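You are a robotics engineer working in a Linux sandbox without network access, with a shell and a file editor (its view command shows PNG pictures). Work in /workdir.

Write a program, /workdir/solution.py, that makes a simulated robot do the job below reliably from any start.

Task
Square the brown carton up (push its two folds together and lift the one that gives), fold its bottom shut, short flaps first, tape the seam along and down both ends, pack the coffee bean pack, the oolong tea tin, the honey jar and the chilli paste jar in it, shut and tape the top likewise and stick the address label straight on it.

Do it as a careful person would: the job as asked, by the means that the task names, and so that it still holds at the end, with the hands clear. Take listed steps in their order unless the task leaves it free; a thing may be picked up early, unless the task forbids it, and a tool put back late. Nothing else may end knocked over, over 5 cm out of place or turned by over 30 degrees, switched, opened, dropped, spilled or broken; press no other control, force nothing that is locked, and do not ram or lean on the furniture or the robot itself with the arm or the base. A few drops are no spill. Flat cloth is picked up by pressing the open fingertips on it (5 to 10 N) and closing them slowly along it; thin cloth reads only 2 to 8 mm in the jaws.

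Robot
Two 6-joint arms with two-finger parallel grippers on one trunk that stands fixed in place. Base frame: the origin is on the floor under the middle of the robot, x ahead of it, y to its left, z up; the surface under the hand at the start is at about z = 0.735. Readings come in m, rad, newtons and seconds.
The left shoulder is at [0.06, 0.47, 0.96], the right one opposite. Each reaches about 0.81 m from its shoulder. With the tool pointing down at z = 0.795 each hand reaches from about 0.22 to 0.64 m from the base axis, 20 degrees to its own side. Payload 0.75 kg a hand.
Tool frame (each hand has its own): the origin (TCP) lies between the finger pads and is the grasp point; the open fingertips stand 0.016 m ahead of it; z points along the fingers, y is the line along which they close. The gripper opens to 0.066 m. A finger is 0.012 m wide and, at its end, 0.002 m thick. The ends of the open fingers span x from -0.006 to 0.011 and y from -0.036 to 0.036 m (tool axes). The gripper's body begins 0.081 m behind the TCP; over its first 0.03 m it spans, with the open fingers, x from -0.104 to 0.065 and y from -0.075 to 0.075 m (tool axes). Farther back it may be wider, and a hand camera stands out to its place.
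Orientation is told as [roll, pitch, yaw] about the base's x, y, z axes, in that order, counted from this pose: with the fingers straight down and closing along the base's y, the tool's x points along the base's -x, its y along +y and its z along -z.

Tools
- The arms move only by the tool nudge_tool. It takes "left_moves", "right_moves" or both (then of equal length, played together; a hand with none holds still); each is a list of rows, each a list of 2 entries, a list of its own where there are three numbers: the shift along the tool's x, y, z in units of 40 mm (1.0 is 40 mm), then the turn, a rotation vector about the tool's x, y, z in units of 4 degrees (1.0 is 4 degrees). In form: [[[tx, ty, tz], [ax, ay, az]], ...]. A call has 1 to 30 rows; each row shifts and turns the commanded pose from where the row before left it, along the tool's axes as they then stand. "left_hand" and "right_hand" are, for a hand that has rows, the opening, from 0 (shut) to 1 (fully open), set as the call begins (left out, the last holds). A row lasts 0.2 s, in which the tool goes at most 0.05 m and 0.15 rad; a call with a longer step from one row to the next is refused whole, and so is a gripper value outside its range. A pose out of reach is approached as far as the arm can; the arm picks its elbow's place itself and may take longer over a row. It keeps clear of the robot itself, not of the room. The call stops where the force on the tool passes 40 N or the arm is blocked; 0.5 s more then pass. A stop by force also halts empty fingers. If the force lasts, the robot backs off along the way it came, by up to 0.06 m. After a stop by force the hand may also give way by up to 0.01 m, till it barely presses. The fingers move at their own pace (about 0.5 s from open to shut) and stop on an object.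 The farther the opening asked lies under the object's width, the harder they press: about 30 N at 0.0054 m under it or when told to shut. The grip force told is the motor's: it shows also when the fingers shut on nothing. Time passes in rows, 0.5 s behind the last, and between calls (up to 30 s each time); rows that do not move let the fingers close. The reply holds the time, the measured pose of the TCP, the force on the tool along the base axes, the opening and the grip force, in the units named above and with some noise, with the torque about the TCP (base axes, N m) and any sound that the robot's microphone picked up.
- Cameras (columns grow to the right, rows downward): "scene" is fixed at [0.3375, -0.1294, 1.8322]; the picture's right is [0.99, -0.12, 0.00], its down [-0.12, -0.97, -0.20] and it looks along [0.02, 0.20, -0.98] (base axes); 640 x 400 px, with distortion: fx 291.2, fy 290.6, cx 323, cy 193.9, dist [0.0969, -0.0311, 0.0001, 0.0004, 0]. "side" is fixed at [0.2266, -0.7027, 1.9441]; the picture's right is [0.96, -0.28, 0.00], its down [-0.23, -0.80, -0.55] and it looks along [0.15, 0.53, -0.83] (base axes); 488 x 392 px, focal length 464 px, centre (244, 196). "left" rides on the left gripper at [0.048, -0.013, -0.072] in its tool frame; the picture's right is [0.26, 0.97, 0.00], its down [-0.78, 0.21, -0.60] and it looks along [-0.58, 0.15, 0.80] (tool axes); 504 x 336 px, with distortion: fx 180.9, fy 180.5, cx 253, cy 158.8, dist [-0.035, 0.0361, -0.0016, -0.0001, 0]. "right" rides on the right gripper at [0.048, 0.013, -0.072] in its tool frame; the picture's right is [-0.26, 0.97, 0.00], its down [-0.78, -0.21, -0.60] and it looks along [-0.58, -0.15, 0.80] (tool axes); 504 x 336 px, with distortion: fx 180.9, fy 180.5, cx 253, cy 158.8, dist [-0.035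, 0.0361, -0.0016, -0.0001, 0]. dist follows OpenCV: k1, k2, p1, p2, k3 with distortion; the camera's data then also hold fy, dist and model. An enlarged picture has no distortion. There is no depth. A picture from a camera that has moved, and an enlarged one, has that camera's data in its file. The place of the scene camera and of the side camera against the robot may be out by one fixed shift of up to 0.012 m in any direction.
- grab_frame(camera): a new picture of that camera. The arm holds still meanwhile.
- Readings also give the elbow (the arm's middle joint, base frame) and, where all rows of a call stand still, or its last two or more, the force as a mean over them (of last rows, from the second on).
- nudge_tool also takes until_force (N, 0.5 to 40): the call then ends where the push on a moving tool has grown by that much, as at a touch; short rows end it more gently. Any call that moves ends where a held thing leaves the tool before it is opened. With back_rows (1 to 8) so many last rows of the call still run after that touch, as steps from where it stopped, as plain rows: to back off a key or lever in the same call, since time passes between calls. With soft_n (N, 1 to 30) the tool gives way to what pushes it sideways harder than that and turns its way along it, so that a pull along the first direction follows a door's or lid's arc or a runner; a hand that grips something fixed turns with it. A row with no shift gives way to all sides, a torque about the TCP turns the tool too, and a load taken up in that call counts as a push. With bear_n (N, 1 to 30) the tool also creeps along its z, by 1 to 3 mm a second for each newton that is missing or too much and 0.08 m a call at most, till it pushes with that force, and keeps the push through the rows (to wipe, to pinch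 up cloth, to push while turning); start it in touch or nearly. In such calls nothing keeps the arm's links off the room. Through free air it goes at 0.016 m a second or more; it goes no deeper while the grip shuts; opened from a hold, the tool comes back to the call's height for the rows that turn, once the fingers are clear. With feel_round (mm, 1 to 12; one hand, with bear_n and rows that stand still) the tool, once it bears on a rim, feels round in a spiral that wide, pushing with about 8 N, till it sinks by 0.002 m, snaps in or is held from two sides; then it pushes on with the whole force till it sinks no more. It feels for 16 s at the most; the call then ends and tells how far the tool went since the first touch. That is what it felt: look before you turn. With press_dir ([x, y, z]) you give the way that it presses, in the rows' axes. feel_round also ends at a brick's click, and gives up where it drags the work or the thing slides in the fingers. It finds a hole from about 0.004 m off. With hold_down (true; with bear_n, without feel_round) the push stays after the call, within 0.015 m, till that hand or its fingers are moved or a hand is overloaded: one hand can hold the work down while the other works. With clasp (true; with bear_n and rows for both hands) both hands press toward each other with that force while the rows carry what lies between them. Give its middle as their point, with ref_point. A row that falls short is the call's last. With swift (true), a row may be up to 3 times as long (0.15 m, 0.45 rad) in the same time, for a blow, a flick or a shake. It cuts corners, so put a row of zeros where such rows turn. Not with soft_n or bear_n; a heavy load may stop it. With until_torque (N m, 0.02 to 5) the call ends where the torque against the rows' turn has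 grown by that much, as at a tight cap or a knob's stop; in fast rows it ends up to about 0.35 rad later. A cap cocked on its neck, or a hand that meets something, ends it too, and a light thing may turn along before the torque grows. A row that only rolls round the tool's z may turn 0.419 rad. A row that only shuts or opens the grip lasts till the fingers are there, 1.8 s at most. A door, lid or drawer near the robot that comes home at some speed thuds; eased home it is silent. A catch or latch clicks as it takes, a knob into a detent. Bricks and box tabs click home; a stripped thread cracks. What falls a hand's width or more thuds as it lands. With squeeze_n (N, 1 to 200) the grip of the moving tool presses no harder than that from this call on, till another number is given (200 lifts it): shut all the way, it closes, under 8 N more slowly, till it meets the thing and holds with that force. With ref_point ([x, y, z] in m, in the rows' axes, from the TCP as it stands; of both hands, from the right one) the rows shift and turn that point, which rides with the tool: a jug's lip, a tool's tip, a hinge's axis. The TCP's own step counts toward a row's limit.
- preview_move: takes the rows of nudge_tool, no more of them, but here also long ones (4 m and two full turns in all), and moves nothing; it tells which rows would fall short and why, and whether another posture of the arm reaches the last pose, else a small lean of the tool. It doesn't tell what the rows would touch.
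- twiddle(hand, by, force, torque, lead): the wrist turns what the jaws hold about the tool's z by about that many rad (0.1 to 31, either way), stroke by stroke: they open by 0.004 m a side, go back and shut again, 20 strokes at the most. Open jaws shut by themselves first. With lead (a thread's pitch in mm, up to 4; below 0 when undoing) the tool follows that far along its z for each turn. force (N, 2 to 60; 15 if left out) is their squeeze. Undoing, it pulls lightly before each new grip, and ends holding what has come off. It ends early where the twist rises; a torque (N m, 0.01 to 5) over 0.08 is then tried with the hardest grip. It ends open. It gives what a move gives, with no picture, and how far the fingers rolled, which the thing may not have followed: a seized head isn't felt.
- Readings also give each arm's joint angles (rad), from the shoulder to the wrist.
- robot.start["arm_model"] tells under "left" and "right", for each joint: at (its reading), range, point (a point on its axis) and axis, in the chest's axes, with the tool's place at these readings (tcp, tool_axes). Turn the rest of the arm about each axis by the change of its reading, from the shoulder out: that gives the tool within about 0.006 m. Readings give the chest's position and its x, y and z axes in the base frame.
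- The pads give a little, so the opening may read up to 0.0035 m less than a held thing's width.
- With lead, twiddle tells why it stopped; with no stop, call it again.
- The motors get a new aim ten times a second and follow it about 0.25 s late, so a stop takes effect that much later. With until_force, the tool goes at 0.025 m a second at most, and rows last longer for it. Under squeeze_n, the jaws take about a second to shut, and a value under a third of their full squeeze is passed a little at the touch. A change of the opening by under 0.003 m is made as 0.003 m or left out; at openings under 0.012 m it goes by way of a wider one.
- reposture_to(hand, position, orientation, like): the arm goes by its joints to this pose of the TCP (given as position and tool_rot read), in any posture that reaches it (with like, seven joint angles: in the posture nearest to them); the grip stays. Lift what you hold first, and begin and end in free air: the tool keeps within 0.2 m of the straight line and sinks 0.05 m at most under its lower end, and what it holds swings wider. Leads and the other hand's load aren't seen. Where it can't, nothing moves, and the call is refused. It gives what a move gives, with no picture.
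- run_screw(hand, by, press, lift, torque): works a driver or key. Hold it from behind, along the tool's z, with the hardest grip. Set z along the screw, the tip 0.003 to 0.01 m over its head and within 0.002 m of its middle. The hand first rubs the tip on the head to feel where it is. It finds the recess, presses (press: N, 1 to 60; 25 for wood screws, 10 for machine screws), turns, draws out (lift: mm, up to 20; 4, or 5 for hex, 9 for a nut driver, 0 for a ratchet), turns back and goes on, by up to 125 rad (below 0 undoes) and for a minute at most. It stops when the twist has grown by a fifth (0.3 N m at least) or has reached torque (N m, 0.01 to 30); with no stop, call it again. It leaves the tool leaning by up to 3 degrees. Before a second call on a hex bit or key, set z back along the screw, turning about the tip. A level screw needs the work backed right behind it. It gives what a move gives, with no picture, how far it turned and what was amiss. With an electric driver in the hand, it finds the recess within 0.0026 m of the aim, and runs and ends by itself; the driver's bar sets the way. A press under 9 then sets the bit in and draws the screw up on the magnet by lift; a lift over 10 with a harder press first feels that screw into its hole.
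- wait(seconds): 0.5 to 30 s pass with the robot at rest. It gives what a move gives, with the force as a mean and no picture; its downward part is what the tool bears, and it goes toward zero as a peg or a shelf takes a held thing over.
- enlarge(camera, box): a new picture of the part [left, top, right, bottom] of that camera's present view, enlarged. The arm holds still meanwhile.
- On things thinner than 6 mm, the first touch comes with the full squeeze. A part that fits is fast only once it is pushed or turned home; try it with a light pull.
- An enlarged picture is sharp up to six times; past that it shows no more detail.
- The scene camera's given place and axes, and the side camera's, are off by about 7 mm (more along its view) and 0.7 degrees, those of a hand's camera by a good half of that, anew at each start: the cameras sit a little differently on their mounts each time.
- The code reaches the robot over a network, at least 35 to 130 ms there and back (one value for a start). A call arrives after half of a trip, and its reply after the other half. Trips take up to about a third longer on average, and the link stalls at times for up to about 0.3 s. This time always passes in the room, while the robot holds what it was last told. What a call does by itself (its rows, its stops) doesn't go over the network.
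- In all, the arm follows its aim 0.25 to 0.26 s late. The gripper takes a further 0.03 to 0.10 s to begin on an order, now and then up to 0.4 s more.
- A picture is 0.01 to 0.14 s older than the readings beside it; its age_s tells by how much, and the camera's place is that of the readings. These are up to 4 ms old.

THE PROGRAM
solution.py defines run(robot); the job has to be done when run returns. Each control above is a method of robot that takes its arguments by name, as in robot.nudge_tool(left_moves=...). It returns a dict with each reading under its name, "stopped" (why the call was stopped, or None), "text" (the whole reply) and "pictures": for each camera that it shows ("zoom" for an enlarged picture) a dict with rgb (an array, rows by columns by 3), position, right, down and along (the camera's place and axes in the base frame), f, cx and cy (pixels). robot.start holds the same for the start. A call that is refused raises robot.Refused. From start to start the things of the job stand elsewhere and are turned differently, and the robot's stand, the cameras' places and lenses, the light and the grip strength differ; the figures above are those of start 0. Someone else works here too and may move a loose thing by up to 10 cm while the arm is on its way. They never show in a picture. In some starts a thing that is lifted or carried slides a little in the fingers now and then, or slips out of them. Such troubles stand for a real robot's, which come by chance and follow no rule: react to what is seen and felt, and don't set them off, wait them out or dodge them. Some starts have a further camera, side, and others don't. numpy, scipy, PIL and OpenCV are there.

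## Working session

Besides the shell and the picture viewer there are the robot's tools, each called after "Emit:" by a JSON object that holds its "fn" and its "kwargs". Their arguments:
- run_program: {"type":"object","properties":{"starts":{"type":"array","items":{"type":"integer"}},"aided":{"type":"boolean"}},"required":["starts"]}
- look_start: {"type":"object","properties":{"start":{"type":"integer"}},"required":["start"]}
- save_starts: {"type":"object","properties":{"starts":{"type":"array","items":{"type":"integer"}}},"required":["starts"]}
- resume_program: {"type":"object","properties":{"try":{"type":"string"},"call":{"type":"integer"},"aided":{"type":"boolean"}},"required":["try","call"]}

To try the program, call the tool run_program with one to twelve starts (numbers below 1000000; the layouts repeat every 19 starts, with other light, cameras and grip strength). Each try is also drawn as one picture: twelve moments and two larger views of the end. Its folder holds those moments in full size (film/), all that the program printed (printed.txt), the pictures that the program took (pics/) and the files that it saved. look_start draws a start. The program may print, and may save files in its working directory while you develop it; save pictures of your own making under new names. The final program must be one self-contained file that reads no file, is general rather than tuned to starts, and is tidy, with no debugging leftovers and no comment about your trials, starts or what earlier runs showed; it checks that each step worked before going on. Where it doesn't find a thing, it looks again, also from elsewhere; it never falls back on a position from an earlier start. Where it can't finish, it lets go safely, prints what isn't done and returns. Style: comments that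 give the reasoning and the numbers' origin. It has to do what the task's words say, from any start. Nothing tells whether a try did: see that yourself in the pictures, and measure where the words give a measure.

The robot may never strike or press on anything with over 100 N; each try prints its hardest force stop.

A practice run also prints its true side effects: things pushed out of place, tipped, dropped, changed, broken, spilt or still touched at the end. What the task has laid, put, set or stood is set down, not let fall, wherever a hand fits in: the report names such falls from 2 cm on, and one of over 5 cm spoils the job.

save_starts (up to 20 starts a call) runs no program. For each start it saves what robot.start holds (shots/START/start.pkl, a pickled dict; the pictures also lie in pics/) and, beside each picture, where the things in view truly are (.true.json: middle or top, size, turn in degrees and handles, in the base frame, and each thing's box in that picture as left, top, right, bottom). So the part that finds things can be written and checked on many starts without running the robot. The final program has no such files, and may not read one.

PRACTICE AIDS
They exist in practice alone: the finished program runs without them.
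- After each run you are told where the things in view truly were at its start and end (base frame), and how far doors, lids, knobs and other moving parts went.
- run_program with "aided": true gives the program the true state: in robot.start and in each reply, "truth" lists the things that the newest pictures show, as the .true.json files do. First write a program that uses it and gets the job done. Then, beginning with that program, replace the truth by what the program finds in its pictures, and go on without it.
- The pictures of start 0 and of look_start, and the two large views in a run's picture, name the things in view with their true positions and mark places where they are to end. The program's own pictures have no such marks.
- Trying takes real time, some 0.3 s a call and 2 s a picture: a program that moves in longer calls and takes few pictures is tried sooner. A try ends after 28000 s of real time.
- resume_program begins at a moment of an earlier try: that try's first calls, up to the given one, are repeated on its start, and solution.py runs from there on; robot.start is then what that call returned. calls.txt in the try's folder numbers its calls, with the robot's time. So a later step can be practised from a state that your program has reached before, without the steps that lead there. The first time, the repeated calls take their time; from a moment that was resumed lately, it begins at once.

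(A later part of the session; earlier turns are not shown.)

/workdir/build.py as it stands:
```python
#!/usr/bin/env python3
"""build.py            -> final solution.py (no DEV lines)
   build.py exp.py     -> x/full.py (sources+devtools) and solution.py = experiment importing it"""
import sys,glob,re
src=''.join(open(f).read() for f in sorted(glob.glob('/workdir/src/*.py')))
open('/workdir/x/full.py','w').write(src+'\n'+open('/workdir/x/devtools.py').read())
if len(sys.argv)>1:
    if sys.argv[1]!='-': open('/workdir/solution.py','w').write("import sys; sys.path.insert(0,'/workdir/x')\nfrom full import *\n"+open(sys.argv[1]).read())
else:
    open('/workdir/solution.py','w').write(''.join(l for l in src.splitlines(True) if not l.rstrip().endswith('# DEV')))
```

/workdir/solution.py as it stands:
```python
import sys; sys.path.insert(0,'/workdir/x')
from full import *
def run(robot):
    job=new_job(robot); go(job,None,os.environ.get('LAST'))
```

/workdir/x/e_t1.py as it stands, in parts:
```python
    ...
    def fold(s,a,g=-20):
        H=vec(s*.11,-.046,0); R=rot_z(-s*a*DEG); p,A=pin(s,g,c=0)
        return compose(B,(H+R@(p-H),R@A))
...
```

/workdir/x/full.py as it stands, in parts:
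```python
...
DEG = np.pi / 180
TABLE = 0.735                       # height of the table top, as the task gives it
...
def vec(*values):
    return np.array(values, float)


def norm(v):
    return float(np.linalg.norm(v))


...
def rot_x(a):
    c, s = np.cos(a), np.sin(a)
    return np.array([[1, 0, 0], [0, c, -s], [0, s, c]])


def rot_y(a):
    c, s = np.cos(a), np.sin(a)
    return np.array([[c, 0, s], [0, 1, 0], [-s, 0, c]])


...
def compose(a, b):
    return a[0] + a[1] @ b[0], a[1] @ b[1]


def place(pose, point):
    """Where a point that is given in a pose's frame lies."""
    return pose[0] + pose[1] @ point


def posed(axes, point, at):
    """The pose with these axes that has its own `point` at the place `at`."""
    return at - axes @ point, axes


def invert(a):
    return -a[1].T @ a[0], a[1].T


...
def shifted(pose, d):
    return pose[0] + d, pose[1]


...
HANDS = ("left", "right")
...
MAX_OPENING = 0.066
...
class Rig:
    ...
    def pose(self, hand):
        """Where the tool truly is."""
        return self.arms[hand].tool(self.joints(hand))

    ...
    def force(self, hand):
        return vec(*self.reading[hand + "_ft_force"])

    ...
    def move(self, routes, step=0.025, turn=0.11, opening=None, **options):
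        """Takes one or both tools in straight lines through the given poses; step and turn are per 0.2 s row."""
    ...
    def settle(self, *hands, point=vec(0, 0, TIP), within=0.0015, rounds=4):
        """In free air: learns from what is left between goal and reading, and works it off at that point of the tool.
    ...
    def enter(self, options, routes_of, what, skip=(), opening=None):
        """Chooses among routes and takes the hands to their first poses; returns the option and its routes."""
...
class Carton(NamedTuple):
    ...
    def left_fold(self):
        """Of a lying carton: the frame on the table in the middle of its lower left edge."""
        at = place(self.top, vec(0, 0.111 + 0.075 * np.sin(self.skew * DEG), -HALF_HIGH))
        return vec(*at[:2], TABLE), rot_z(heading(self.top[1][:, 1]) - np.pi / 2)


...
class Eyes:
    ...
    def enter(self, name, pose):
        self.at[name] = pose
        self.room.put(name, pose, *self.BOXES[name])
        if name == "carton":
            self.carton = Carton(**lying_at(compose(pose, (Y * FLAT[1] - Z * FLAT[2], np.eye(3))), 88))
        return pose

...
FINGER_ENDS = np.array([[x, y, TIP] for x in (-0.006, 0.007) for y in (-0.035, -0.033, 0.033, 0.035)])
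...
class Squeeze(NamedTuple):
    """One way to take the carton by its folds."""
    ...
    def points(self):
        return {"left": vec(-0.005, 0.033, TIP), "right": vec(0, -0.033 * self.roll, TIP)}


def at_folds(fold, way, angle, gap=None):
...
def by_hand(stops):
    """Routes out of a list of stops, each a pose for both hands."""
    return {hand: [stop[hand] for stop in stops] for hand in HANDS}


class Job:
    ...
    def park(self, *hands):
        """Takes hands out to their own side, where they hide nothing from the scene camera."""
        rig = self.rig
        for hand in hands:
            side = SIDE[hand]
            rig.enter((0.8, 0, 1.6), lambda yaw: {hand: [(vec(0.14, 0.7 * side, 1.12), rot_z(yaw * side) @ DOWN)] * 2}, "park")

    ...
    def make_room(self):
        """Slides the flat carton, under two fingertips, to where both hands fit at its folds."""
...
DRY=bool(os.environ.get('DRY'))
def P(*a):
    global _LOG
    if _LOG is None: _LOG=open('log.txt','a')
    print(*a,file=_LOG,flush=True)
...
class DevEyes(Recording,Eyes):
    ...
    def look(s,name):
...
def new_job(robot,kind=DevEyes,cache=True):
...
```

```bash
cd /workdir; for s in 1 3 10 13 15 16 0 2 6 8 9 18; do echo "== $s"; grep -E "REST|MISS|> #|LOOK|!!|SLIDE|TROUBLE|CHOICE square" runs/091_start$s/log.txt | head -16 | sed 's/np.float64//g; s/up \[0 0 0 0\] low \[0 0 0 0\]//; s/array//g; s/\[0.066, 0.066\]//' | cut -c1-170 | awk '!/LOOK/ || !seen[$0]++' | grep -v "trouble:" ; done 2>&1 | sed -E 's/(0\.[0-9]{4})[0-9]+/\1/g' | head -130
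```

```text
== 1
   LOOK carton 0.98 [ 0.3737 -0.0458  0.74  ] moved [ 1. -0.  0.] err [ 0.7 -0.8 -0.5]
   LOOK carton 0.98 [ 0.3736 -0.0455  0.74  ] moved [-0.  0.  0.] err [ 0.6 -0.5 -0.6]
   CHOICE square the carton 1.0 ((0.02), Squeeze(along=-0.03, roll=1, tilt=5))
   REST {'left': (-0.0012), 'right': (-0.0016)}
   > #27 ready: [ 0.321 -0.048  0.741] yaw 2.9 tilt 91 skew 88  [ 3 -3  3] [0 1 0] 
   MISS [([ 4. ,  7.2, -0.2]), ([  2.2, -14.5,  -5.4])]
   > #30 20: [ 0.324 -0.046  0.761] yaw 3.8 tilt 91 skew 88  [4 7 0] [  3 -14  -6] 
TROUBLE square DEV: not opened
== 3
   LOOK carton 0.99 [ 0.3728 -0.0605  0.74  ] moved [-0.  0.  0.] err [ 0.7  1.1 -0. ]
   SLIDE [ 0. 10.  0.] 6 [0.012]
   LOOK carton 0.99 [ 0.3728 -0.0603  0.74  ] moved [-0.  0.  0.] err [ 0.6  1.4 -0. ]
   LOOK carton 0.99 [ 0.3765 -0.0552  0.74  ] moved [ 4. -5.  0.] err [0.8 0.2 0.3]
   LOOK carton 0.99 [ 0.3765 -0.0557  0.74  ] moved [ 0. -1.  0.] err [ 0.8 -0.3  0.2]
   CHOICE square the carton 0.96 ((0.0800), Squeeze(along=-0.03, roll=1, tilt=5))
   REST {'left': (-0.0007), 'right': (-0.0006)}
   > #38 ready: [ 0.325 -0.059  0.742] yaw 3.7 tilt 90 skew 88  [ 0 -2  2] [ 1  0 -1] [0.0659, 0.0657]
   MISS [([ 1. ,  6.6, -0.5]), ([  4. , -12.4,  -3.3])]
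   > #41 20: [ 0.328 -0.056  0.762] yaw 4.3 tilt 91 skew 72  [1 6 0] [  4 -12  -4] [0.0659, 0.0659]
   > #43 86: [ 0.399 -0.063  0.817] yaw -1.9 tilt 90 skew 7 up [0 1 3 0] low [0 0 0 0] [ 5  5 -2] [ 5 -4  6] [0.0657, 0.0659]
   > #47 137: [ 0.398 -0.007  0.792] yaw 0.2 tilt 90 skew -45 up [0 1 1 0] low [0 0 0 0] [ 1  0 -9] [ 4 -2 11] [0.0659, 0.0659]
   > #62 pinched: [ 0.401 -0.078  0.814] yaw -0.3 tilt 91 skew 1 up [0 1 2 0] low [0 0 0 0] [ 2 -1  0] [1 1 1] [0.0027, 0.0027]
   > #64 air: [ 0.321 -0.079  0.924] yaw -0.3 tilt 1 skew -0 up [  0   1 -10 -10] low [0 0 0 0] [ 1 -2 -1] [ 2 -1 -2] [0.0027, 0.0027]
   > #108 forked: [ 0.396 -0.014  0.912] yaw 0.2 tilt 0 skew 3 up [-1 -1 72 92] low [0 1 0 0] [-1 -2  1] [-2  2 -1] [0.0023, 0.0]
   > #111 right off: [ 0.395 -0.016  0.913] yaw 0.7 tilt 0 skew 3 up [34 -1 84 92] low [0 1 0 0] [-2 -3  2] [-2 -1 -6] [0.0038, 0.0]
== 10
   LOOK carton 0.98 [0.4469 0.1001 0.74  ] moved [1. 0. 0.] err [0.4 0.5 0.3]
   LOOK carton 0.98 [0.4471 0.0992 0.74  ] moved [ 0. -1.  0.] err [ 0.6 -0.4  0.3]
   CHOICE square the carton 1.0 ((0.1100), Squeeze(along=-0.03, roll=1, tilt=22))
   REST {'left': (-0.0001), 'right': (-0.0006)}
   > #27 ready: [0.395 0.099 0.742] yaw -0.3 tilt 90 skew 88  [ 2 -1  0] [ 0  0 -1] 
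   MISS [([ 1.9,  7.6, -1.1]), ([  8. , -13.8,  -4.2])]
   > #30 20: [0.4   0.102 0.761] yaw 1.1 tilt 90 skew 78  [ 2  7 -1] [  8 -14  -5] 
   > #32 86: [0.399 0.062 0.816] yaw 0.4 tilt 90 skew 4 up [0 1 1 0] low [0 0 0 0] [ 0  3 -2] [4 0 7] 
   > #36 137: [0.393 0.073 0.78 ] yaw 6.5 tilt 90 skew 57 up [0 1 1 0] low [0 0 0 0] [-1  1 -5] [-1  1  3] 
TROUBLE up1 DEV: carton is not as expected: [0.399 0.056 0.813] yaw 0.0 tilt 90 skew 6 
== 13
   LOOK carton 0.97 [0.3761 0.1641 0.74  ] moved [0. 0. 0.] err [ 1.  -0.5  0.4]
   LOOK carton 0.97 [0.3764 0.1644 0.74  ] moved [0. 0. 0.] err [ 1.2 -0.2  0.3]
   CHOICE square the carton 1.0 ((0.1100), Squeeze(along=-0.03, roll=1, tilt=35))
   REST {'left': (-0.0004), 'right': (-0.0010)}
   > #27 ready: [0.324 0.167 0.742] yaw -3.1 tilt 90 skew 88  [3 0 0] [0 1 1] 
   MISS [([ 1.1,  8.7, -2.8]), ([  5.6, -11.8,  -6. ])]
   > #30 20: [0.327 0.171 0.761] yaw -0.9 tilt 90 skew 77  [ 1  8 -3] [  6 -12  -7] 
   > #32 86: [0.399 0.126 0.817] yaw 1.6 tilt 90 skew 5 up [0 1 0 0] low [0 0 0 0] [ 2  4 -2] [ 2 -2  6] 
   > #36 137: [0.383 0.097 0.78 ] yaw 0.1 tilt 90 skew 57 up [0 1 0 0] low [0 0 0 0] [-1 -1 -3] [-1 -1 -1] 
TROUBLE up1 DEV: carton is not as expected: [0.399 0.121 0.813] yaw 0.0 tilt 90 skew 6 
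== 15
   LOOK carton 0.99 [0.4268 0.1021 0.74  ] moved [ 0. -0.  0.] err [ 0.1 -0.8 -0. ]
   SLIDE [-30.   0.   0.] 0 [0.012]
   LOOK carton 0.99 [0.4268 0.1027 0.74  ] moved [0. 1. 0.] err [ 0.2 -0.2 -0. ]
   LOOK carton 0.99 [0.4043 0.1027 0.74  ] moved [8. 1. 0.] err [ 0.4 -0.3 -0. ]
   LOOK carton 0.99 [0.4042 0.1024 0.74  ] moved [-0. -0.  0.] err [ 0.3 -0.5 -0. ]
   CHOICE square the carton 0.93 ((0.1100), Squeeze(along=-0.03, roll=1, tilt=22))
   REST {'left': (-0.0009), 'right': (-0.0002)}
   > #40 ready: [0.353 0.099 0.742] yaw 3.6 tilt 90 skew 88  [1 1 1] [0 0 1] [0.066, 0.0656]
   MISS [([ 0.4,  7.5, -2. ]), ([ 10.9, -15.3,  -5.2])]
   > #43 20: [0.357 0.101 0.762] yaw 5.6 tilt 89 skew 88  [ 1  7 -2] [ 11 -15  -6] 
TROUBLE square DEV: not opened
== 16
   LOOK carton 0.99 [0.4134 0.0461 0.74  ] moved [ 1. -0.  0.] err [0.1 0.4 0.1]
   SLIDE [-15.  10.   0.] 6 [0.012]
   LOOK carton 0.99 [0.4131 0.046  0.74  ] moved [-0. -0.  0.] err [-0.2  0.3  0.1]
   LOOK carton 0.99 [0.4024 0.0525 0.74  ] moved [ 4. -4.  0.] err [-0.3 -1.  -0.4]
   LOOK carton 0.99 [0.4025 0.0528 0.74  ] moved [0. 0. 0.] err [-0.2 -0.7 -0.4]
   CHOICE square the carton 1.0 ((0.1100), Squeeze(along=-0.03, roll=1, tilt=5))
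   REST {'left': (0.0004), 'right': (-0.0012)}
   > #39 ready: [0.351 0.051 0.742] yaw 2.0 tilt 90 skew 88  [1 0 0] [1 1 0] [0.066, 0.0658]
   MISS [([ 2.7,  7.9, -0.5]), ([  7.1, -14.6,  -4.1])]
   > #42 20: [0.355 0.054 0.762] yaw 2.5 tilt 90 skew 88  [ 3  8 -1] [  7 -14  -5] 
TROUBLE square DEV: not opened
== 0
   LOOK carton 0.98 [0.4153 0.0146 0.74  ] moved [0. 1. 0.] err [-0.3 -0.9  0.2]
   LOOK carton 0.98 [0.4155 0.0144 0.74  ] moved [ 0. -0.  0.] err [-0.1 -1.1  0.2]
   CHOICE square the carton 1.0 ((0.0650), Squeeze(along=-0.03, roll=1, tilt=5))
   REST {'left': (-0.0006), 'right': (-0.0001)}
   > #124 ready: [0.365 0.015 0.741] yaw -0.2 tilt 90 skew 88  [3 0 2] [-1  0  0] 
   MISS [([3.6, 8.9, 0.1]), ([  3.1, -14.3,  -8.3])]
   > #127 20: [0.367 0.017 0.759] yaw -0.1 tilt 91 skew 88  [4 8 0] [  3 -14  -9] 
TROUBLE square DEV: not opened
== 2
   !! ['get_ready', 'travel', 'swing'] ["right hand out of reach, approached as far as the arm can: row 10 (row 10: the arm can't take that pose from this posture; short 
   !! ['get_ready', 'travel', 'swing'] ['reposture']
   LOOK carton 0.98 [ 0.4087 -0.0015  0.74  ] moved [0. 0. 0.] err [ 0.1 -0.7  0. ]
   SLIDE [-45. -40.   0.] -18 [0.012]
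   LOOK carton 0.98 [ 0.4088 -0.0016  0.74  ] moved [ 0. -0.  0.] err [ 0.2 -0.8  0.1]
   LOOK carton 0.98 [ 0.3694 -0.0378  0.74  ] moved [6. 4. 0.] err [ 0.1 -0.   0.8]
   LOOK carton 0.98 [ 0.3691 -0.038   0.74  ] moved [-0. -0.  0.] err [-0.2 -0.2  0.8]
   CHOICE square the carton 0.94 ((0.05), Squeeze(along=0, roll=1, tilt=5))
   REST {'left': (-0.0001), 'right': (-0.0009)}
   > #133 ready: [ 0.322 -0.019  0.741] yaw -21.4 tilt 91 skew 88  [ 0 -1  2] [1 1 0] [0.0659, 0.0659]
   MISS [([ 6.8, 10.9, -0.2]), ([-3.7, -8.3, -4.4])]
   > #136 20: [ 0.326 -0.011  0.761] yaw -21.9 tilt 91 skew 88  [ 7 10  0] [-4 -8 -5] [0.0659, 0.0659]
TROUBLE square DEV: not opened
== 6
   LOOK carton 0.97 [0.4505 0.1475 0.74  ] moved [ 0. -0.  0.] err None
   SLIDE [-60. -10.   0.] 12 [0.0118]
   LOOK carton 0.97 [0.4506 0.1473 0.74  ] moved [ 0. -0.  0.] err None
   LOOK carton 0.97 [0.4017 0.14   0.74  ] moved [11.  2.  0.] err None
   SLIDE [-15.   0.   0.] 0 [0.012]
   LOOK carton 0.97 [0.4015 0.1403 0.74  ] moved [-0.  0.  0.] err None
   LOOK carton 0.97 [0.3951 0.1393 0.74  ] moved [ 8. -1.  0.] err None
   LOOK carton 0.97 [0.3948 0.1396 0.74  ] moved [-0.  0.  0.] err None
   CHOICE square the carton 1.0 ((0.1100), Squeeze(along=-0.03, roll=1, tilt=35))
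   REST {'left': (-0.0017), 'right': (-0.0022)}
   > #146 ready: [0.344 0.129 0.741] yaw 12.8 tilt 91 skew 88  [3 0 0] [ 0 -1  0] [0.0659, 0.0659]
   MISS [([ 0.1,  5.6, -3.2]), ([ 12.8, -13.7,  -3.6])]
   > #149 20: [0.349 0.129 0.76 ] yaw 15.1 tilt 91 skew 81  [ 0  5 -3] [ 13 -13  -4] [0.0659, 0.0659]
   !! ['square', 'play'] ['stopped in row 13 (left hand): the force on the tool passed its limit at 46 N (the readings are from after the stop); the commanded pose is now
   > #151 86: [0.369 0.103 0.768] yaw 10.1 tilt 91 skew 86  [0 0 0] [0 0 0] [0.0659, 0.0659]
TROUBLE square DEV: not opened
== 8
   LOOK carton 0.98 [0.3724 0.0961 0.74  ] moved [ 0. -0.  0.] err [ 0.6 -0.3 -0.1]
   SLIDE [ 0. 10.  0.] -9 [0.0099]
   LOOK carton 0.98 [0.3724 0.0967 0.74  ] moved [0. 1. 0.] err None
   LOOK carton 0.98 [0.3766 0.0998 0.74  ] moved [ 4. -6.  0.] err None
   LOOK carton 0.98 [0.3764 0.0998 0.74  ] moved [-0. -0.  0.] err None
   CHOICE square the carton 1.0 ((0.1100), Squeeze(along=0.03, roll=1, tilt=22))
   REST {'left': (-0.0005), 'right': (-0.0012)}
   > #131 ready: [0.326 0.111 0.741] yaw -12.1 tilt 91 skew 88  [ 0 -1  0] [1 1 0] [0.0655, 0.0655]
   MISS [([ 2.5, 11.3, -1.5]), ([  3.3, -11.9,  -8.1])]
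   > #134 20: [0.328 0.116 0.761] yaw -11.3 tilt 91 skew 88  [ 3 11 -2] [  3 -12  -9] [0.0661, 0.0661]
TROUBLE square DEV: not opened
== 9
   LOOK carton 0.99 [ 0.4783 -0.0338  0.74  ] moved [0. 0. 0.] err [ 0.5 -0.4 -0.1]
   SLIDE [-15.   0.   0.] -3 [0.012]
   LOOK carton 0.99 [ 0.4783 -0.0344  0.74  ] moved [ 0. -1.  0.] err [ 0.5 -0.9 -0.1]
   LOOK carton 0.99 [ 0.4725 -0.0339  0.74  ] moved [ 9. -0.  0.] err [ 0.4 -0.2  0. ]
   LOOK carton 0.99 [ 0.4722 -0.0339  0.74  ] moved [-0. -0.  0.] err [ 0.  -0.2  0. ]
```

```bash
cd /workdir; cat x/e_square2.py; grep -v "^#" runs/023_start7/log.txt | head -30 | cut -c1-200; ls runs | grep -E "^0(1[0-9]|2[0-7])"| tr '\n' ' '
```

```text
import full
def run(robot):
    rig=devrig(robot,7); full.log_move=lambda *a:None
    c=rig.robot.truth['brown carton'];e1=rot_z(c['yaw']*DEG)@X; e2=np.cross(Z,e1); O=vec(*c['centre'][:2],TABLE)-e1*.11
    M=O+e1*.2+Z*.1+e2*.03
    CL=vec(-.005,.033,TIP); CR=vec(0,-.033,TIP)
    COR=np.array([[x,y,TIP] for x in(-.006,.007) for y in(-.035,-.033,.033,.035)])
    def RR(p,t,pitch=0):
        return posed(rot(e1*pitch*DEG)@axes_zx(-Z*np.cos(t*DEG)-e1*np.sin(t*DEG),-e2),CR,p)
    def RL(p,t=28,psi=45,lean=0):
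        n=rot_z(-psi*DEG)@e1
        R=rot(-e2*lean*DEG)@axes_zy(-Z*np.cos(t*DEG)+n*np.sin(t*DEG),-n)
        return posed(R,CL,p-Z*((COR-CL)@R[2]).min())
    def tips():
        a=place(rig.pose('left'),CL)-O;b=place(rig.pose('right'),CR)-O
        return np.round([a@e1*1e3,a[2]*1e3,b@e1*1e3,b[2]*1e3],1),rig.force('left'),rig.force('right')
    def show(tag):
        T=rig.robot.truth;c=T['brown carton'];P('  ',tag,*tips(),T['left wall']['now'],c['foot_top_z'],c['centre'],c['yaw'],c['tilt'],rig.reading['stopped'])
        return T['left wall']['now']
    for h,p in (('left',RL(O-e1*.012+Z*.1)),('right',RR(O+e1*.38+Z*.1,15))):
        rig.swing(h,rig.arms[h].solve(p,rig.arms[h].goal)); rig.settle(h)
    rig.move({'left':RL(O-e1*.008+Z*.015),'right':RR(O+e1*.376+Z*.015,15)}); rig.settle(*HANDS)
    rig.move({'left':RL(O-e1*.006-Z*.002),'right':RR(O+e1*.375-Z*.002,15)},step=.005); show('touch')
    z0=place(rig.pose('right'),CR)[2]-TABLE; zl=place(rig.pose('left'),CL)[2]-TABLE
    rig.move({'left':RL(O-e1*.004+Z*(zl+.001)),'right':RR(O+e1*.373+Z*(z0+.0082),15)},step=.005); rig.settle('right',point=CR,within=vec(.002,.0015,.0007),rounds=8)
    show('down')
    def at(th,s,dx,dl,dr,lz,tl=(),tr=(15,)):
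        return RL(O+e2*dx+e1*(s+dl)+Z*lz,*tl),RR(O+e2*dx+e1*(s+.22)+Z*.0035+(e1*np.cos(th*DEG)+Z*np.sin(th*DEG))*(.15-dr),*tr)
    lz=zl+.001
    rig.move({'left':at(2,.003,0,.008,0,lz)[0]},step=.004); show('push')
    for a in ((2,.003,0,.012,.008,lz),(7,.003,0,.013,.012,lz),(12,0.003,0,.012,.013,lz),(20,0.003,0,.009,.011,.003),(30,.02,.01,.006,.008,.004,(28,65,5)),(45,.05,.025,.004,.007,.004,(22,85,18),(15,5)),(60,.08,.045,.002,.006,.004,(10,90,28),(15,12)),(75,.1,.045,0,.005,.004,(0,90,35),(15,20)),(84,.1,.045,-.001,.004,.004,(0,90,40),(12,25))):
        l,r=at(*a); rig.move({'left':l,'right':r},step=.006); th=show(a[:2])
        if a[0]==20 and th<8 and not os.environ.get('DRY'): return
    snap(rig,M,cam='side'); ck(rig,'open',O=O,e1=e1)
    l,r=at(86,.1,.045,-.001,.003,.004,(0,90,40),(3,25)); rig.move({'right':r},step=.004,turn=.04); show('press')
    rig.move({'left':[shifted(l,-e1*.02),shifted(l,-e1*.04+Z*.15)]},step=.015); show('left away')
    snap(rig,M,cam='side'); ck(rig,'held',O=O,e1=e1)
    for n,t in rig.robot.truth.items():
        if 'now' in t: P(n,t)
   touch [ -5.8   0.7 373.6   0.8] [-5.2  5.4  6.5] [-3.6 -6.6  9.4] 2.0 [0.735, 0.738] [0.361, 0.13, 0.737] -91.0 0 None
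   down [ -2.6   2.4 371.7   9.2] [ 0.  -0.2 -2.6] [-0.3  0.8 -0.6] 2.0 [0.735, 0.738] [0.361, 0.13, 0.737] -91.0 0 None
   push [  5.    3.2 373.5   9.6] [-4.3 11.8  8.2] [ 0.7 -4.7 -1.9] 2.0 [0.735, 0.739] [0.359, 0.124, 0.737] -90.0 0 None
   (2, 0.003) [  5.4   2.9 374.3   8.3] [-7.2 15.3 11.2] [ -3.6 -15.1   9.1] 2.0 [0.735, 0.738] [0.359, 0.123, 0.737] -90.0 0 None
   (7, 0.003) [  5.8   2.9 374.3  12.7] [-5.  17.5 10.9] [ -1.  -12.8  -3.2] 3.9 [0.735, 0.739] [0.359, 0.123, 0.737] -90.0 0 None
   (12, 0.003) [  5.7   3.1 372.9  23. ] [-0.7 11.6  8.5] [ -1.8 -15.8  -2.5] 7.9 [0.735, 0.739] [0.359, 0.123, 0.737] -90.0 0 None
   (20, 0.003) [  4.3   3.1 367.3  44. ] [4.6 8.1 2. ] [ -1.5 -12.9  -1.5] 16.0 [0.735, 0.738] [0.36, 0.124, 0.737] -90.0 0 None
   (30, 0.02) [ 17.5   3.1 370.2  70.6] [-3.5 10.5  1.5] [-1.2 -7.6 -0.5] 26.9 [0.735, 0.738] [0.369, 0.11, 0.737] -90.0 0 None
   (45, 0.05) [ 42.4   4.5 376.3 101.6] [-3.4 13.2  5.6] [ 1.1 -4.7  0. ] 41.1 [0.735, 0.74] [0.384, 0.084, 0.737] -90.0 0 None
   (60, 0.08) [ 74.3   6.6 377.7 129.9] [ 2.5  5.9 -3.5] [-0.1 -5.3  3. ] 57.4 [0.735, 0.743] [0.403, 0.052, 0.739] -90.0 1 None
   (75, 0.1) [ 92.1   7.6 360.  148.7] [2.8 6.  0.1] [ 1.9 -0.6  4.3] 73.0 [0.735, 0.744] [0.404, 0.034, 0.74] -90.0 1 None
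   (84, 0.1) [ 96.9   9.4 333.9 156.4] [-0.1  0.2 -0.7] [-4.3 -5.1  8.4] 85.5 [0.735, 0.746] [0.402, 0.029, 0.74] -89.0 2 None
   ANG s00_ bbf=0 btf=0 bw=94 fbf=0 lbf=0 ltf=0 lw=86 rbf=-0 rw=86 [([0.402, 0.029, 0.74], -89.0, 2)]
CK open 23
   press [ 96.5   8.8 327.  158.2] [1.  0.7 0.3] [-3.6 -5.3  7.5] 87.7 [0.735, 0.745] [0.402, 0.03, 0.74] -89.0 2 None
   left away [ 58.8 160.  327.2 156.9] [-0.2 -0.2 -1.5] [-3.5 -5.7  6.7] 85.7 [0.735, 0.739] [0.402, 0.03, 0.737] -89.0 0 None
   ANG s01_ bbf=0 btf=0 bw=94 lbf=0 ltf=0 lw=86 rbf=-0 rtf=0 rw=86 [([0.402, 0.03, 0.737], -89.0, 0)]
CK held 26
back wall {'name': 'brown carton back wall', 'centre': [0.402, 0.019, 0.89], 'moves': 'turns', 'axis': [-1.0, -0.01, 0.0], 'pivot': [0.403, -0.091, 0.888], 'now': 94.3, 'shut_open': [90.0, 0.0]}
right wall {'name': 'brown carton right wall', 'centre': [0.403, -0.087, 0.813], 'moves': 'turns', 'axis': [-1.0, -0.01, 0.0], 'pivot': [0.403, -0.08, 0.738], 'now': 85.7, 'shut_open': [90.0, 0.0]}
back bottom flap {'name': 'brown carton back bottom flap', 'centre': [0.313, 0.018, 0.89], 'handles': [[0.284, -0.018, 0.89]], 'moves': 'turns', 'axis': [0.01, -1.0, 0.0], 'pivot': [0.352, 0.019, 0.89
left wall {'name': 'brown carton left wall', 'centre': [0.401, 0.136, 0.814], 'moves': 'turns', 'axis': [-1.0, -0.01, 0.0], 'pivot': [0.401, 0.129, 0.888], 'now': 85.7, 'shut_open': [90.0, 0.0]}
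left bottom flap {'name': 'brown carton left bottom flap', 'centre': [0.316, 0.136, 0.814], 'handles': [[0.286, 0.134, 0.838]], 'moves': 'turns', 'axis': [0.0, -0.08, 1.0], 'pivot': [0.354, 0.136, 0.8
right bottom flap {'name': 'brown carton right bottom flap', 'centre': [0.318, -0.088, 0.813], 'handles': [[0.288, -0.086, 0.789]], 'moves': 'turns', 'axis': [0.0, 0.08, -1.0], 'pivot': [0.356, -0.088
back top flap {'name': 'brown carton back top flap', 'centre': [0.491, 0.02, 0.89], 'handles': [[0.521, 0.02, 0.89]], 'moves': 'turns', 'axis': [-0.01, 1.0, 0.0], 'pivot': [0.453, 0.02, 0.89], 'now': 
right top flap {'name': 'brown carton right top flap', 'centre': [0.488, -0.086, 0.813], 'handles': [[0.518, -0.086, 0.813]], 'moves': 'turns', 'axis': [0.0, -0.08, 1.0], 'pivot': [0.45, -0.087, 0.813
left top flap {'name': 'brown carton left top flap', 'centre': [0.486, 0.137, 0.814], 'handles': [[0.516, 0.137, 0.814]], 'moves': 'turns', 'axis': [0.0, 0.08, -1.0], 'pivot': [0.448, 0.137, 0.814], '
010_start7 011_start7 012_start7 013_start7 014_start7 015_start7 016_start7 017_start0 017_start7 018_start7 019_start7 020_start7 021_start7 022_start7 023_start7 024_start7 025_start7 026_start7 027_start7 
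```

```bash
cd /workdir; ls x/cache | wc -l; ls runs/091_start0 | head -20; cat > e2.py <<'E'
def run(robot):
    job=new_job(robot); rig,eyes=job.rig,job.eyes; job.make_room()
    way=Squeeze(-.03); pts=way.points()
    def hands(fold,angle,gl,gr,ul,ur,roll=0):
        h=at_folds(fold,way,2,0.0); L,R=h['left'],h['right']; e=fold[1][:,1]
        if roll:
            ax=L[1]@rot_y(roll*DEG); c=place(L,pts['left']); c[2]=TABLE+.001-((FINGER_ENDS-pts['left'])@ax[2]).min(); L=posed(ax,pts['left'],c)
        C=lambda a: fold[1]@rot_x(-a*DEG)@-Y*.152
        return {'left':shifted(L,e*gl+Z*(ul-.001)),'right':shifted(R,C(angle)-C(2)-e*gr+Z*ur)}
    def tips(fold): return [compose(invert(fold),(place(rig.pose(h),pts[h]),np.eye(3)))[0]*1000 for h in HANDS]
    def theta():
        if DRY: return 2
        rig.robot.grab_frame(camera='scene'); T=rig.robot.truth
        return next((T[n]['now'] if n!='back wall' else 180-T[n]['now'] for n in('left wall','right wall','back wall') if n in T),-1)
    first=True
    for ul,ur,roll in((.001,0,0),(-.002,0,0),(-.002,0,-10),(.0025,0,0),(.001,-.002,0),(.001,.002,0),(-.002,0,10),(-.002,.002,-10),(.001,0,0)):
        if not first: job.park(*HANDS)
        first=False
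        eyes.look('carton'); fold=eyes.carton.left_fold()
        rig.enter([0],lambda _:by_hand([hands(fold,2,.008,.008,.05,.05,roll),hands(fold,2,.006,.006,0,0,roll),hands(fold,10,-.02,-.02,0,0,roll)]),'sq',('carton','table'),MAX_OPENING)
        rig.move(hands(fold,2,.007,.007,.012,.012,roll),step=.015); rig.settle(*HANDS)
        touch=hands(fold,2,.006,.006,0,-.0082,roll); rig.move({h:shifted(p,-Z*.004) for h,p in touch.items()},step=.005)
        rest={h:place(rig.pose(h),pts[h])[2]-place(touch[h],pts[h])[2] for h in HANDS}; z0=[t[2] for t in tips(fold)]
        ul+=rest['left']; ur+=rest['right']
        rig.move(hands(fold,2,.003,.002,ul,ur,roll),step=.005)
        for h in HANDS:
            if h=='right' or ul>rest['left']: rig.settle(h,point=pts[h],within=vec(.002,.0015,.0007),rounds=8)
        rig.move({'left':hands(fold,2,-.007,0,ul,ur,roll)['left']},step=.004)
        t=tips(fold); P(f'TRY ul {(ul-rest["left"])*1e3:.1f} ur {(ur-rest["right"])*1e3:.1f} roll {roll}: z {t[0][2]-z0[0]:.1f} {t[1][2]-z0[1]:.1f} y {t[0][1]:.1f} {t[1][1]:.1f} th0 {theta()}')
        rig.move(hands(fold,2,-.009,-.005,ul,ur,roll),step=.004); out=''
        for g in(.008,.011,.014,.017,.020,.023):
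            ok=rig.move(hands(fold,11,-g-.002,-g+.002,ul,ur,roll),step=.005); th=theta(); t=tips(fold); F=[rig.force(h) for h in HANDS]
            out+=f' [{g*2e3:.0f}: F{(F[0]-F[1])@fold[1][:,1]/2:.0f} max{max(map(norm,F)):.0f} d{norm(t[0]-t[1]):.1f} th{th}]'
            if not ok or th>4 or max(map(norm,F))>35: break
        P('  ',out,f'z {t[0][2]-z0[0]:.1f} {t[1][2]-z0[1]:.1f}')
        rig.move(hands(fold,11,-.007,-.005,ul,ur,roll),step=.005); rig.move(hands(fold,-1,-.006,-.004,ul,ur,roll),step=.005)
        rig.move(hands(fold,2,.006,.006,ul,ur,roll),step=.005); rig.move(hands(fold,2,.008,.008,.05,.05,roll))
E
./build.py e2.py; ./dry 1 15 16 0
```

```text
12
calls.txt
ck_ready.pkl
ck_room.pkl
film
film.png
log.txt
pics
printed.txt
rec.pkl
solution.py
layout 1 sim 311 s cpu 0 s 
layout 15 sim 339 s cpu 1 s 
layout 16 sim 339 s cpu 1 s 
layout 0 sim 317 s cpu 1 s 
```

```bash
cd /workdir && ls && cat e2.py && wc -l src/* && tail -30 runs/091_start3/log.txt | cut -c1-220
```

```text
L
build.py
dry
e1.py
e2.py
mont.py
pics
runs
shots
solution.py
src
start0
v
x
def run(robot):
    job=new_job(robot); rig,eyes=job.rig,job.eyes; job.make_room()
    way=Squeeze(-.03); pts=way.points()
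    def hands(fold,angle,gl,gr,ul,ur,roll=0):
        h=at_folds(fold,way,2,0.0); L,R=h['left'],h['right']; e=fold[1][:,1]
        if roll:
            ax=L[1]@rot_y(roll*DEG); c=place(L,pts['left']); c[2]=TABLE+.001-((FINGER_ENDS-pts['left'])@ax[2]).min(); L=posed(ax,pts['left'],c)
        C=lambda a: fold[1]@rot_x(-a*DEG)@-Y*.152
        return {'left':shifted(L,e*gl+Z*(ul-.001)),'right':shifted(R,C(angle)-C(2)-e*gr+Z*ur)}
    def tips(fold): return [compose(invert(fold),(place(rig.pose(h),pts[h]),np.eye(3)))[0]*1000 for h in HANDS]
    def theta():
        if DRY: return 2
        rig.robot.grab_frame(camera='scene'); T=rig.robot.truth
        return next((T[n]['now'] if n!='back wall' else 180-T[n]['now'] for n in('left wall','right wall','back wall') if n in T),-1)
    first=True
    for ul,ur,roll in((.001,0,0),(-.002,0,0),(-.002,0,-10),(.0025,0,0),(.001,-.002,0),(.001,.002,0),(-.002,0,10),(-.002,.002,-10),(.001,0,0)):
        if not first: job.park(*HANDS)
        first=False
        eyes.look('carton'); fold=eyes.carton.left_fold()
        rig.enter([0],lambda _:by_hand([hands(fold,2,.008,.008,.05,.05,roll),hands(fold,2,.006,.006,0,0,roll),hands(fold,10,-.02,-.02,0,0,roll)]),'sq',('carton','table'),MAX_OPENING)
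        rig.move(hands(fold,2,.007,.007,.012,.012,roll),step=.015); rig.settle(*HANDS)
        touch=hands(fold,2,.006,.006,0,-.0082,roll); rig.move({h:shifted(p,-Z*.004) for h,p in touch.items()},step=.005)
        rest={h:place(rig.pose(h),pts[h])[2]-place(touch[h],pts[h])[2] for h in HANDS}; z0=[t[2] for t in tips(fold)]
        ul+=rest['left']; ur+=rest['right']
        rig.move(hands(fold,2,.003,.002,ul,ur,roll),step=.005)
        for h in HANDS:
            if h=='right' or ul>rest['left']: rig.settle(h,point=pts[h],within=vec(.002,.0015,.0007),rounds=8)
        rig.move({'left':hands(fold,2,-.007,0,ul,ur,roll)['left']},step=.004)
        t=tips(fold); P(f'TRY ul {(ul-rest["left"])*1e3:.1f} ur {(ur-rest["right"])*1e3:.1f} roll {roll}: z {t[0][2]-z0[0]:.1f} {t[1][2]-z0[1]:.1f} y {t[0][1]:.1f} {t[1][1]:.1f} th0 {theta()}')
        rig.move(hands(fold,2,-.009,-.005,ul,ur,roll),step=.004); out=''
        for g in(.008,.011,.014,.017,.020,.023):
            ok=rig.move(hands(fold,11,-g-.002,-g+.002,ul,ur,roll),step=.005); th=theta(); t=tips(fold); F=[rig.force(h) for h in HANDS]
            out+=f' [{g*2e3:.0f}: F{(F[0]-F[1])@fold[1][:,1]/2:.0f} max{max(map(norm,F)):.0f} d{norm(t[0]-t[1]):.1f} th{th}]'
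            if not ok or th>4 or max(map(norm,F))>35: break
        P('  ',out,f'z {t[0][2]-z0[0]:.1f} {t[1][2]-z0[1]:.1f}')
        rig.move(hands(fold,11,-.007,-.005,ul,ur,roll),step=.005); rig.move(hands(fold,-1,-.006,-.004,ul,ur,roll),step=.005)
        rig.move(hands(fold,2,.006,.006,ul,ur,roll),step=.005); rig.move(hands(fold,2,.008,.008,.05,.05,roll))
  190 src/a_math.py
  393 src/b_rig.py
  143 src/c1_view.py
  131 src/c2_cameras.py
  134 src/c3_eyes.py
   59 src/c4_carton.py
   73 src/c5_eyes.py
  654 src/d_steps.py
 1777 total
   #175 heard: rip
   #176 heard: rip, rip, rip, rip
   > #177 rolled: [ 0.4   -0.015  0.912] yaw 2.0 tilt 0 skew 1 up [90 90 90 90] low [1 0 0 0] [ 6 -2 18] [ 0 -1 10] [0.0653, 0.0223]
   #178 heard: snap
   GUN phi 37.5 at [-0.081  -0.026  -0.0004] wobble [ 1.1 -1.9] res [ 0. -1.  1.  0. -0. -1.] w 0.0218
   CHOICE put the tape gun back 1.0 0
CK strip0 188 t 335.9
   CARTON [ 0.395 -0.01   0.912] yaw 2.2 tilt 0 skew 1 up [90 90 90 90] low [2 1 0 0] off [-5  6  0]
   CHOICE move the carton 1.0 (55, (1, 1))
   CARTON [ 0.396 -0.016  0.912] yaw -258.4 tilt 0 skew 1 up [90 90 90 90] low [0 1 0 0] off [-4 -1  0]
   CHOICE move the carton 1.0 (55, (1, 1))
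   CARTON [ 0.402 -0.013  0.912] yaw 1.9 tilt 0 skew 1 up [90 90 90 90] low [0 1 0 0] off [2 2 0]
   CARTON [ 0.402 -0.013  0.912] yaw 1.9 tilt 0 skew 1 up [90 90 90 90] low [0 1 0 0] off [0 0 0]
   CHOICE hold the flaps 1.0 (55, 1)
   LOOK gun 0.46 [ 0.4469 -0.2893  0.764 ] moved [-4.  8.  0.] err None
   CHOICE take the tape gun 1.0 0
   GUN phi 34.2 at [-0.0774 -0.026   0.0015] wobble [-1.  -0.6] res [-1. -1.  0.  1. -0. -0.] w 0.0218
   CARTON [ 0.404 -0.017  0.912] yaw 2.2 tilt 0 skew 1 up [90 90 90 90] low [2 1 0 0] off [ 3 -3  0]
   CHOICE tape the wall 1.0 -56
#232 t=415.9 r [ 0.415 -0.338  0.954] e[   6 -156   71] r[ -9.8   9.6 -32.1] F[ 0.  -0.6 -2.1] w0.0218 21.3 q[-0.08 -0.47  2.5   0.38  0.05  0.59]
   !! ['strip', 'travel', 'swing'] ["right hand out of reach, approached as far as the arm can: row 16 (row 16: the arm can't take that pose from this posture; short by 0.012 m and 0.035 rad)"]
   REFUSED reposture right [ 0.1525 -0.0992  2.6557 -0.5517 -0.7531  1.4022] [-0.0789 -0.4709  2.498   0.3775  0.0458  0.5916]
#233 t=416.8 r [ 0.415 -0.338  0.954] e[   7 -154   67] r[-10.    9.5 -31.9] F[-0.5 -0.3 -1.9] w0.0218 21.1 q[-0.07 -0.46  2.5   0.43  0.03  0.54]
   !! ['strip', 'travel', 'swing'] ["right hand out of reach, approached as far as the arm can: row 1 (row 1: the arm can't take that pose from this posture; short by 0.017 m and 0.017 rad)"]
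   REFUSED reposture right [ 0.1525 -0.0992  2.6557 -0.5517 -0.7531  1.4022] [-0.073 -0.459  2.503  0.431  0.028  0.536]
#234 t=417.7 r [ 0.415 -0.338  0.954] e[   9 -153   65] r[-10.4   9.5 -31.7] F[-0.5 -0.7 -1.4] w0.0218 20.7 q[-0.07 -0.45  2.5   0.44  0.02  0.52]
   !! ['strip', 'travel', 'swing'] ["right hand out of reach, approached as far as the arm can: row 1 (row 1: the arm can't take that pose from this posture; short by 0.015 m and 0.017 rad)"]
   REFUSED reposture right [ 0.1525 -0.0992  2.6557 -0.5517 -0.7531  1.4022] [-0.066 -0.449  2.505  0.438  0.016  0.524]
TROUBLE tape1 the right arm does not get into the posture it needs
   > #235 trouble: [ 0.404 -0.017  0.912] yaw 2.2 tilt 0 skew 1 up [90 90 90 90] low [2 1 0 0] [ 5 -3 18] [0 0 0] [0.0659, 0.0218]
```

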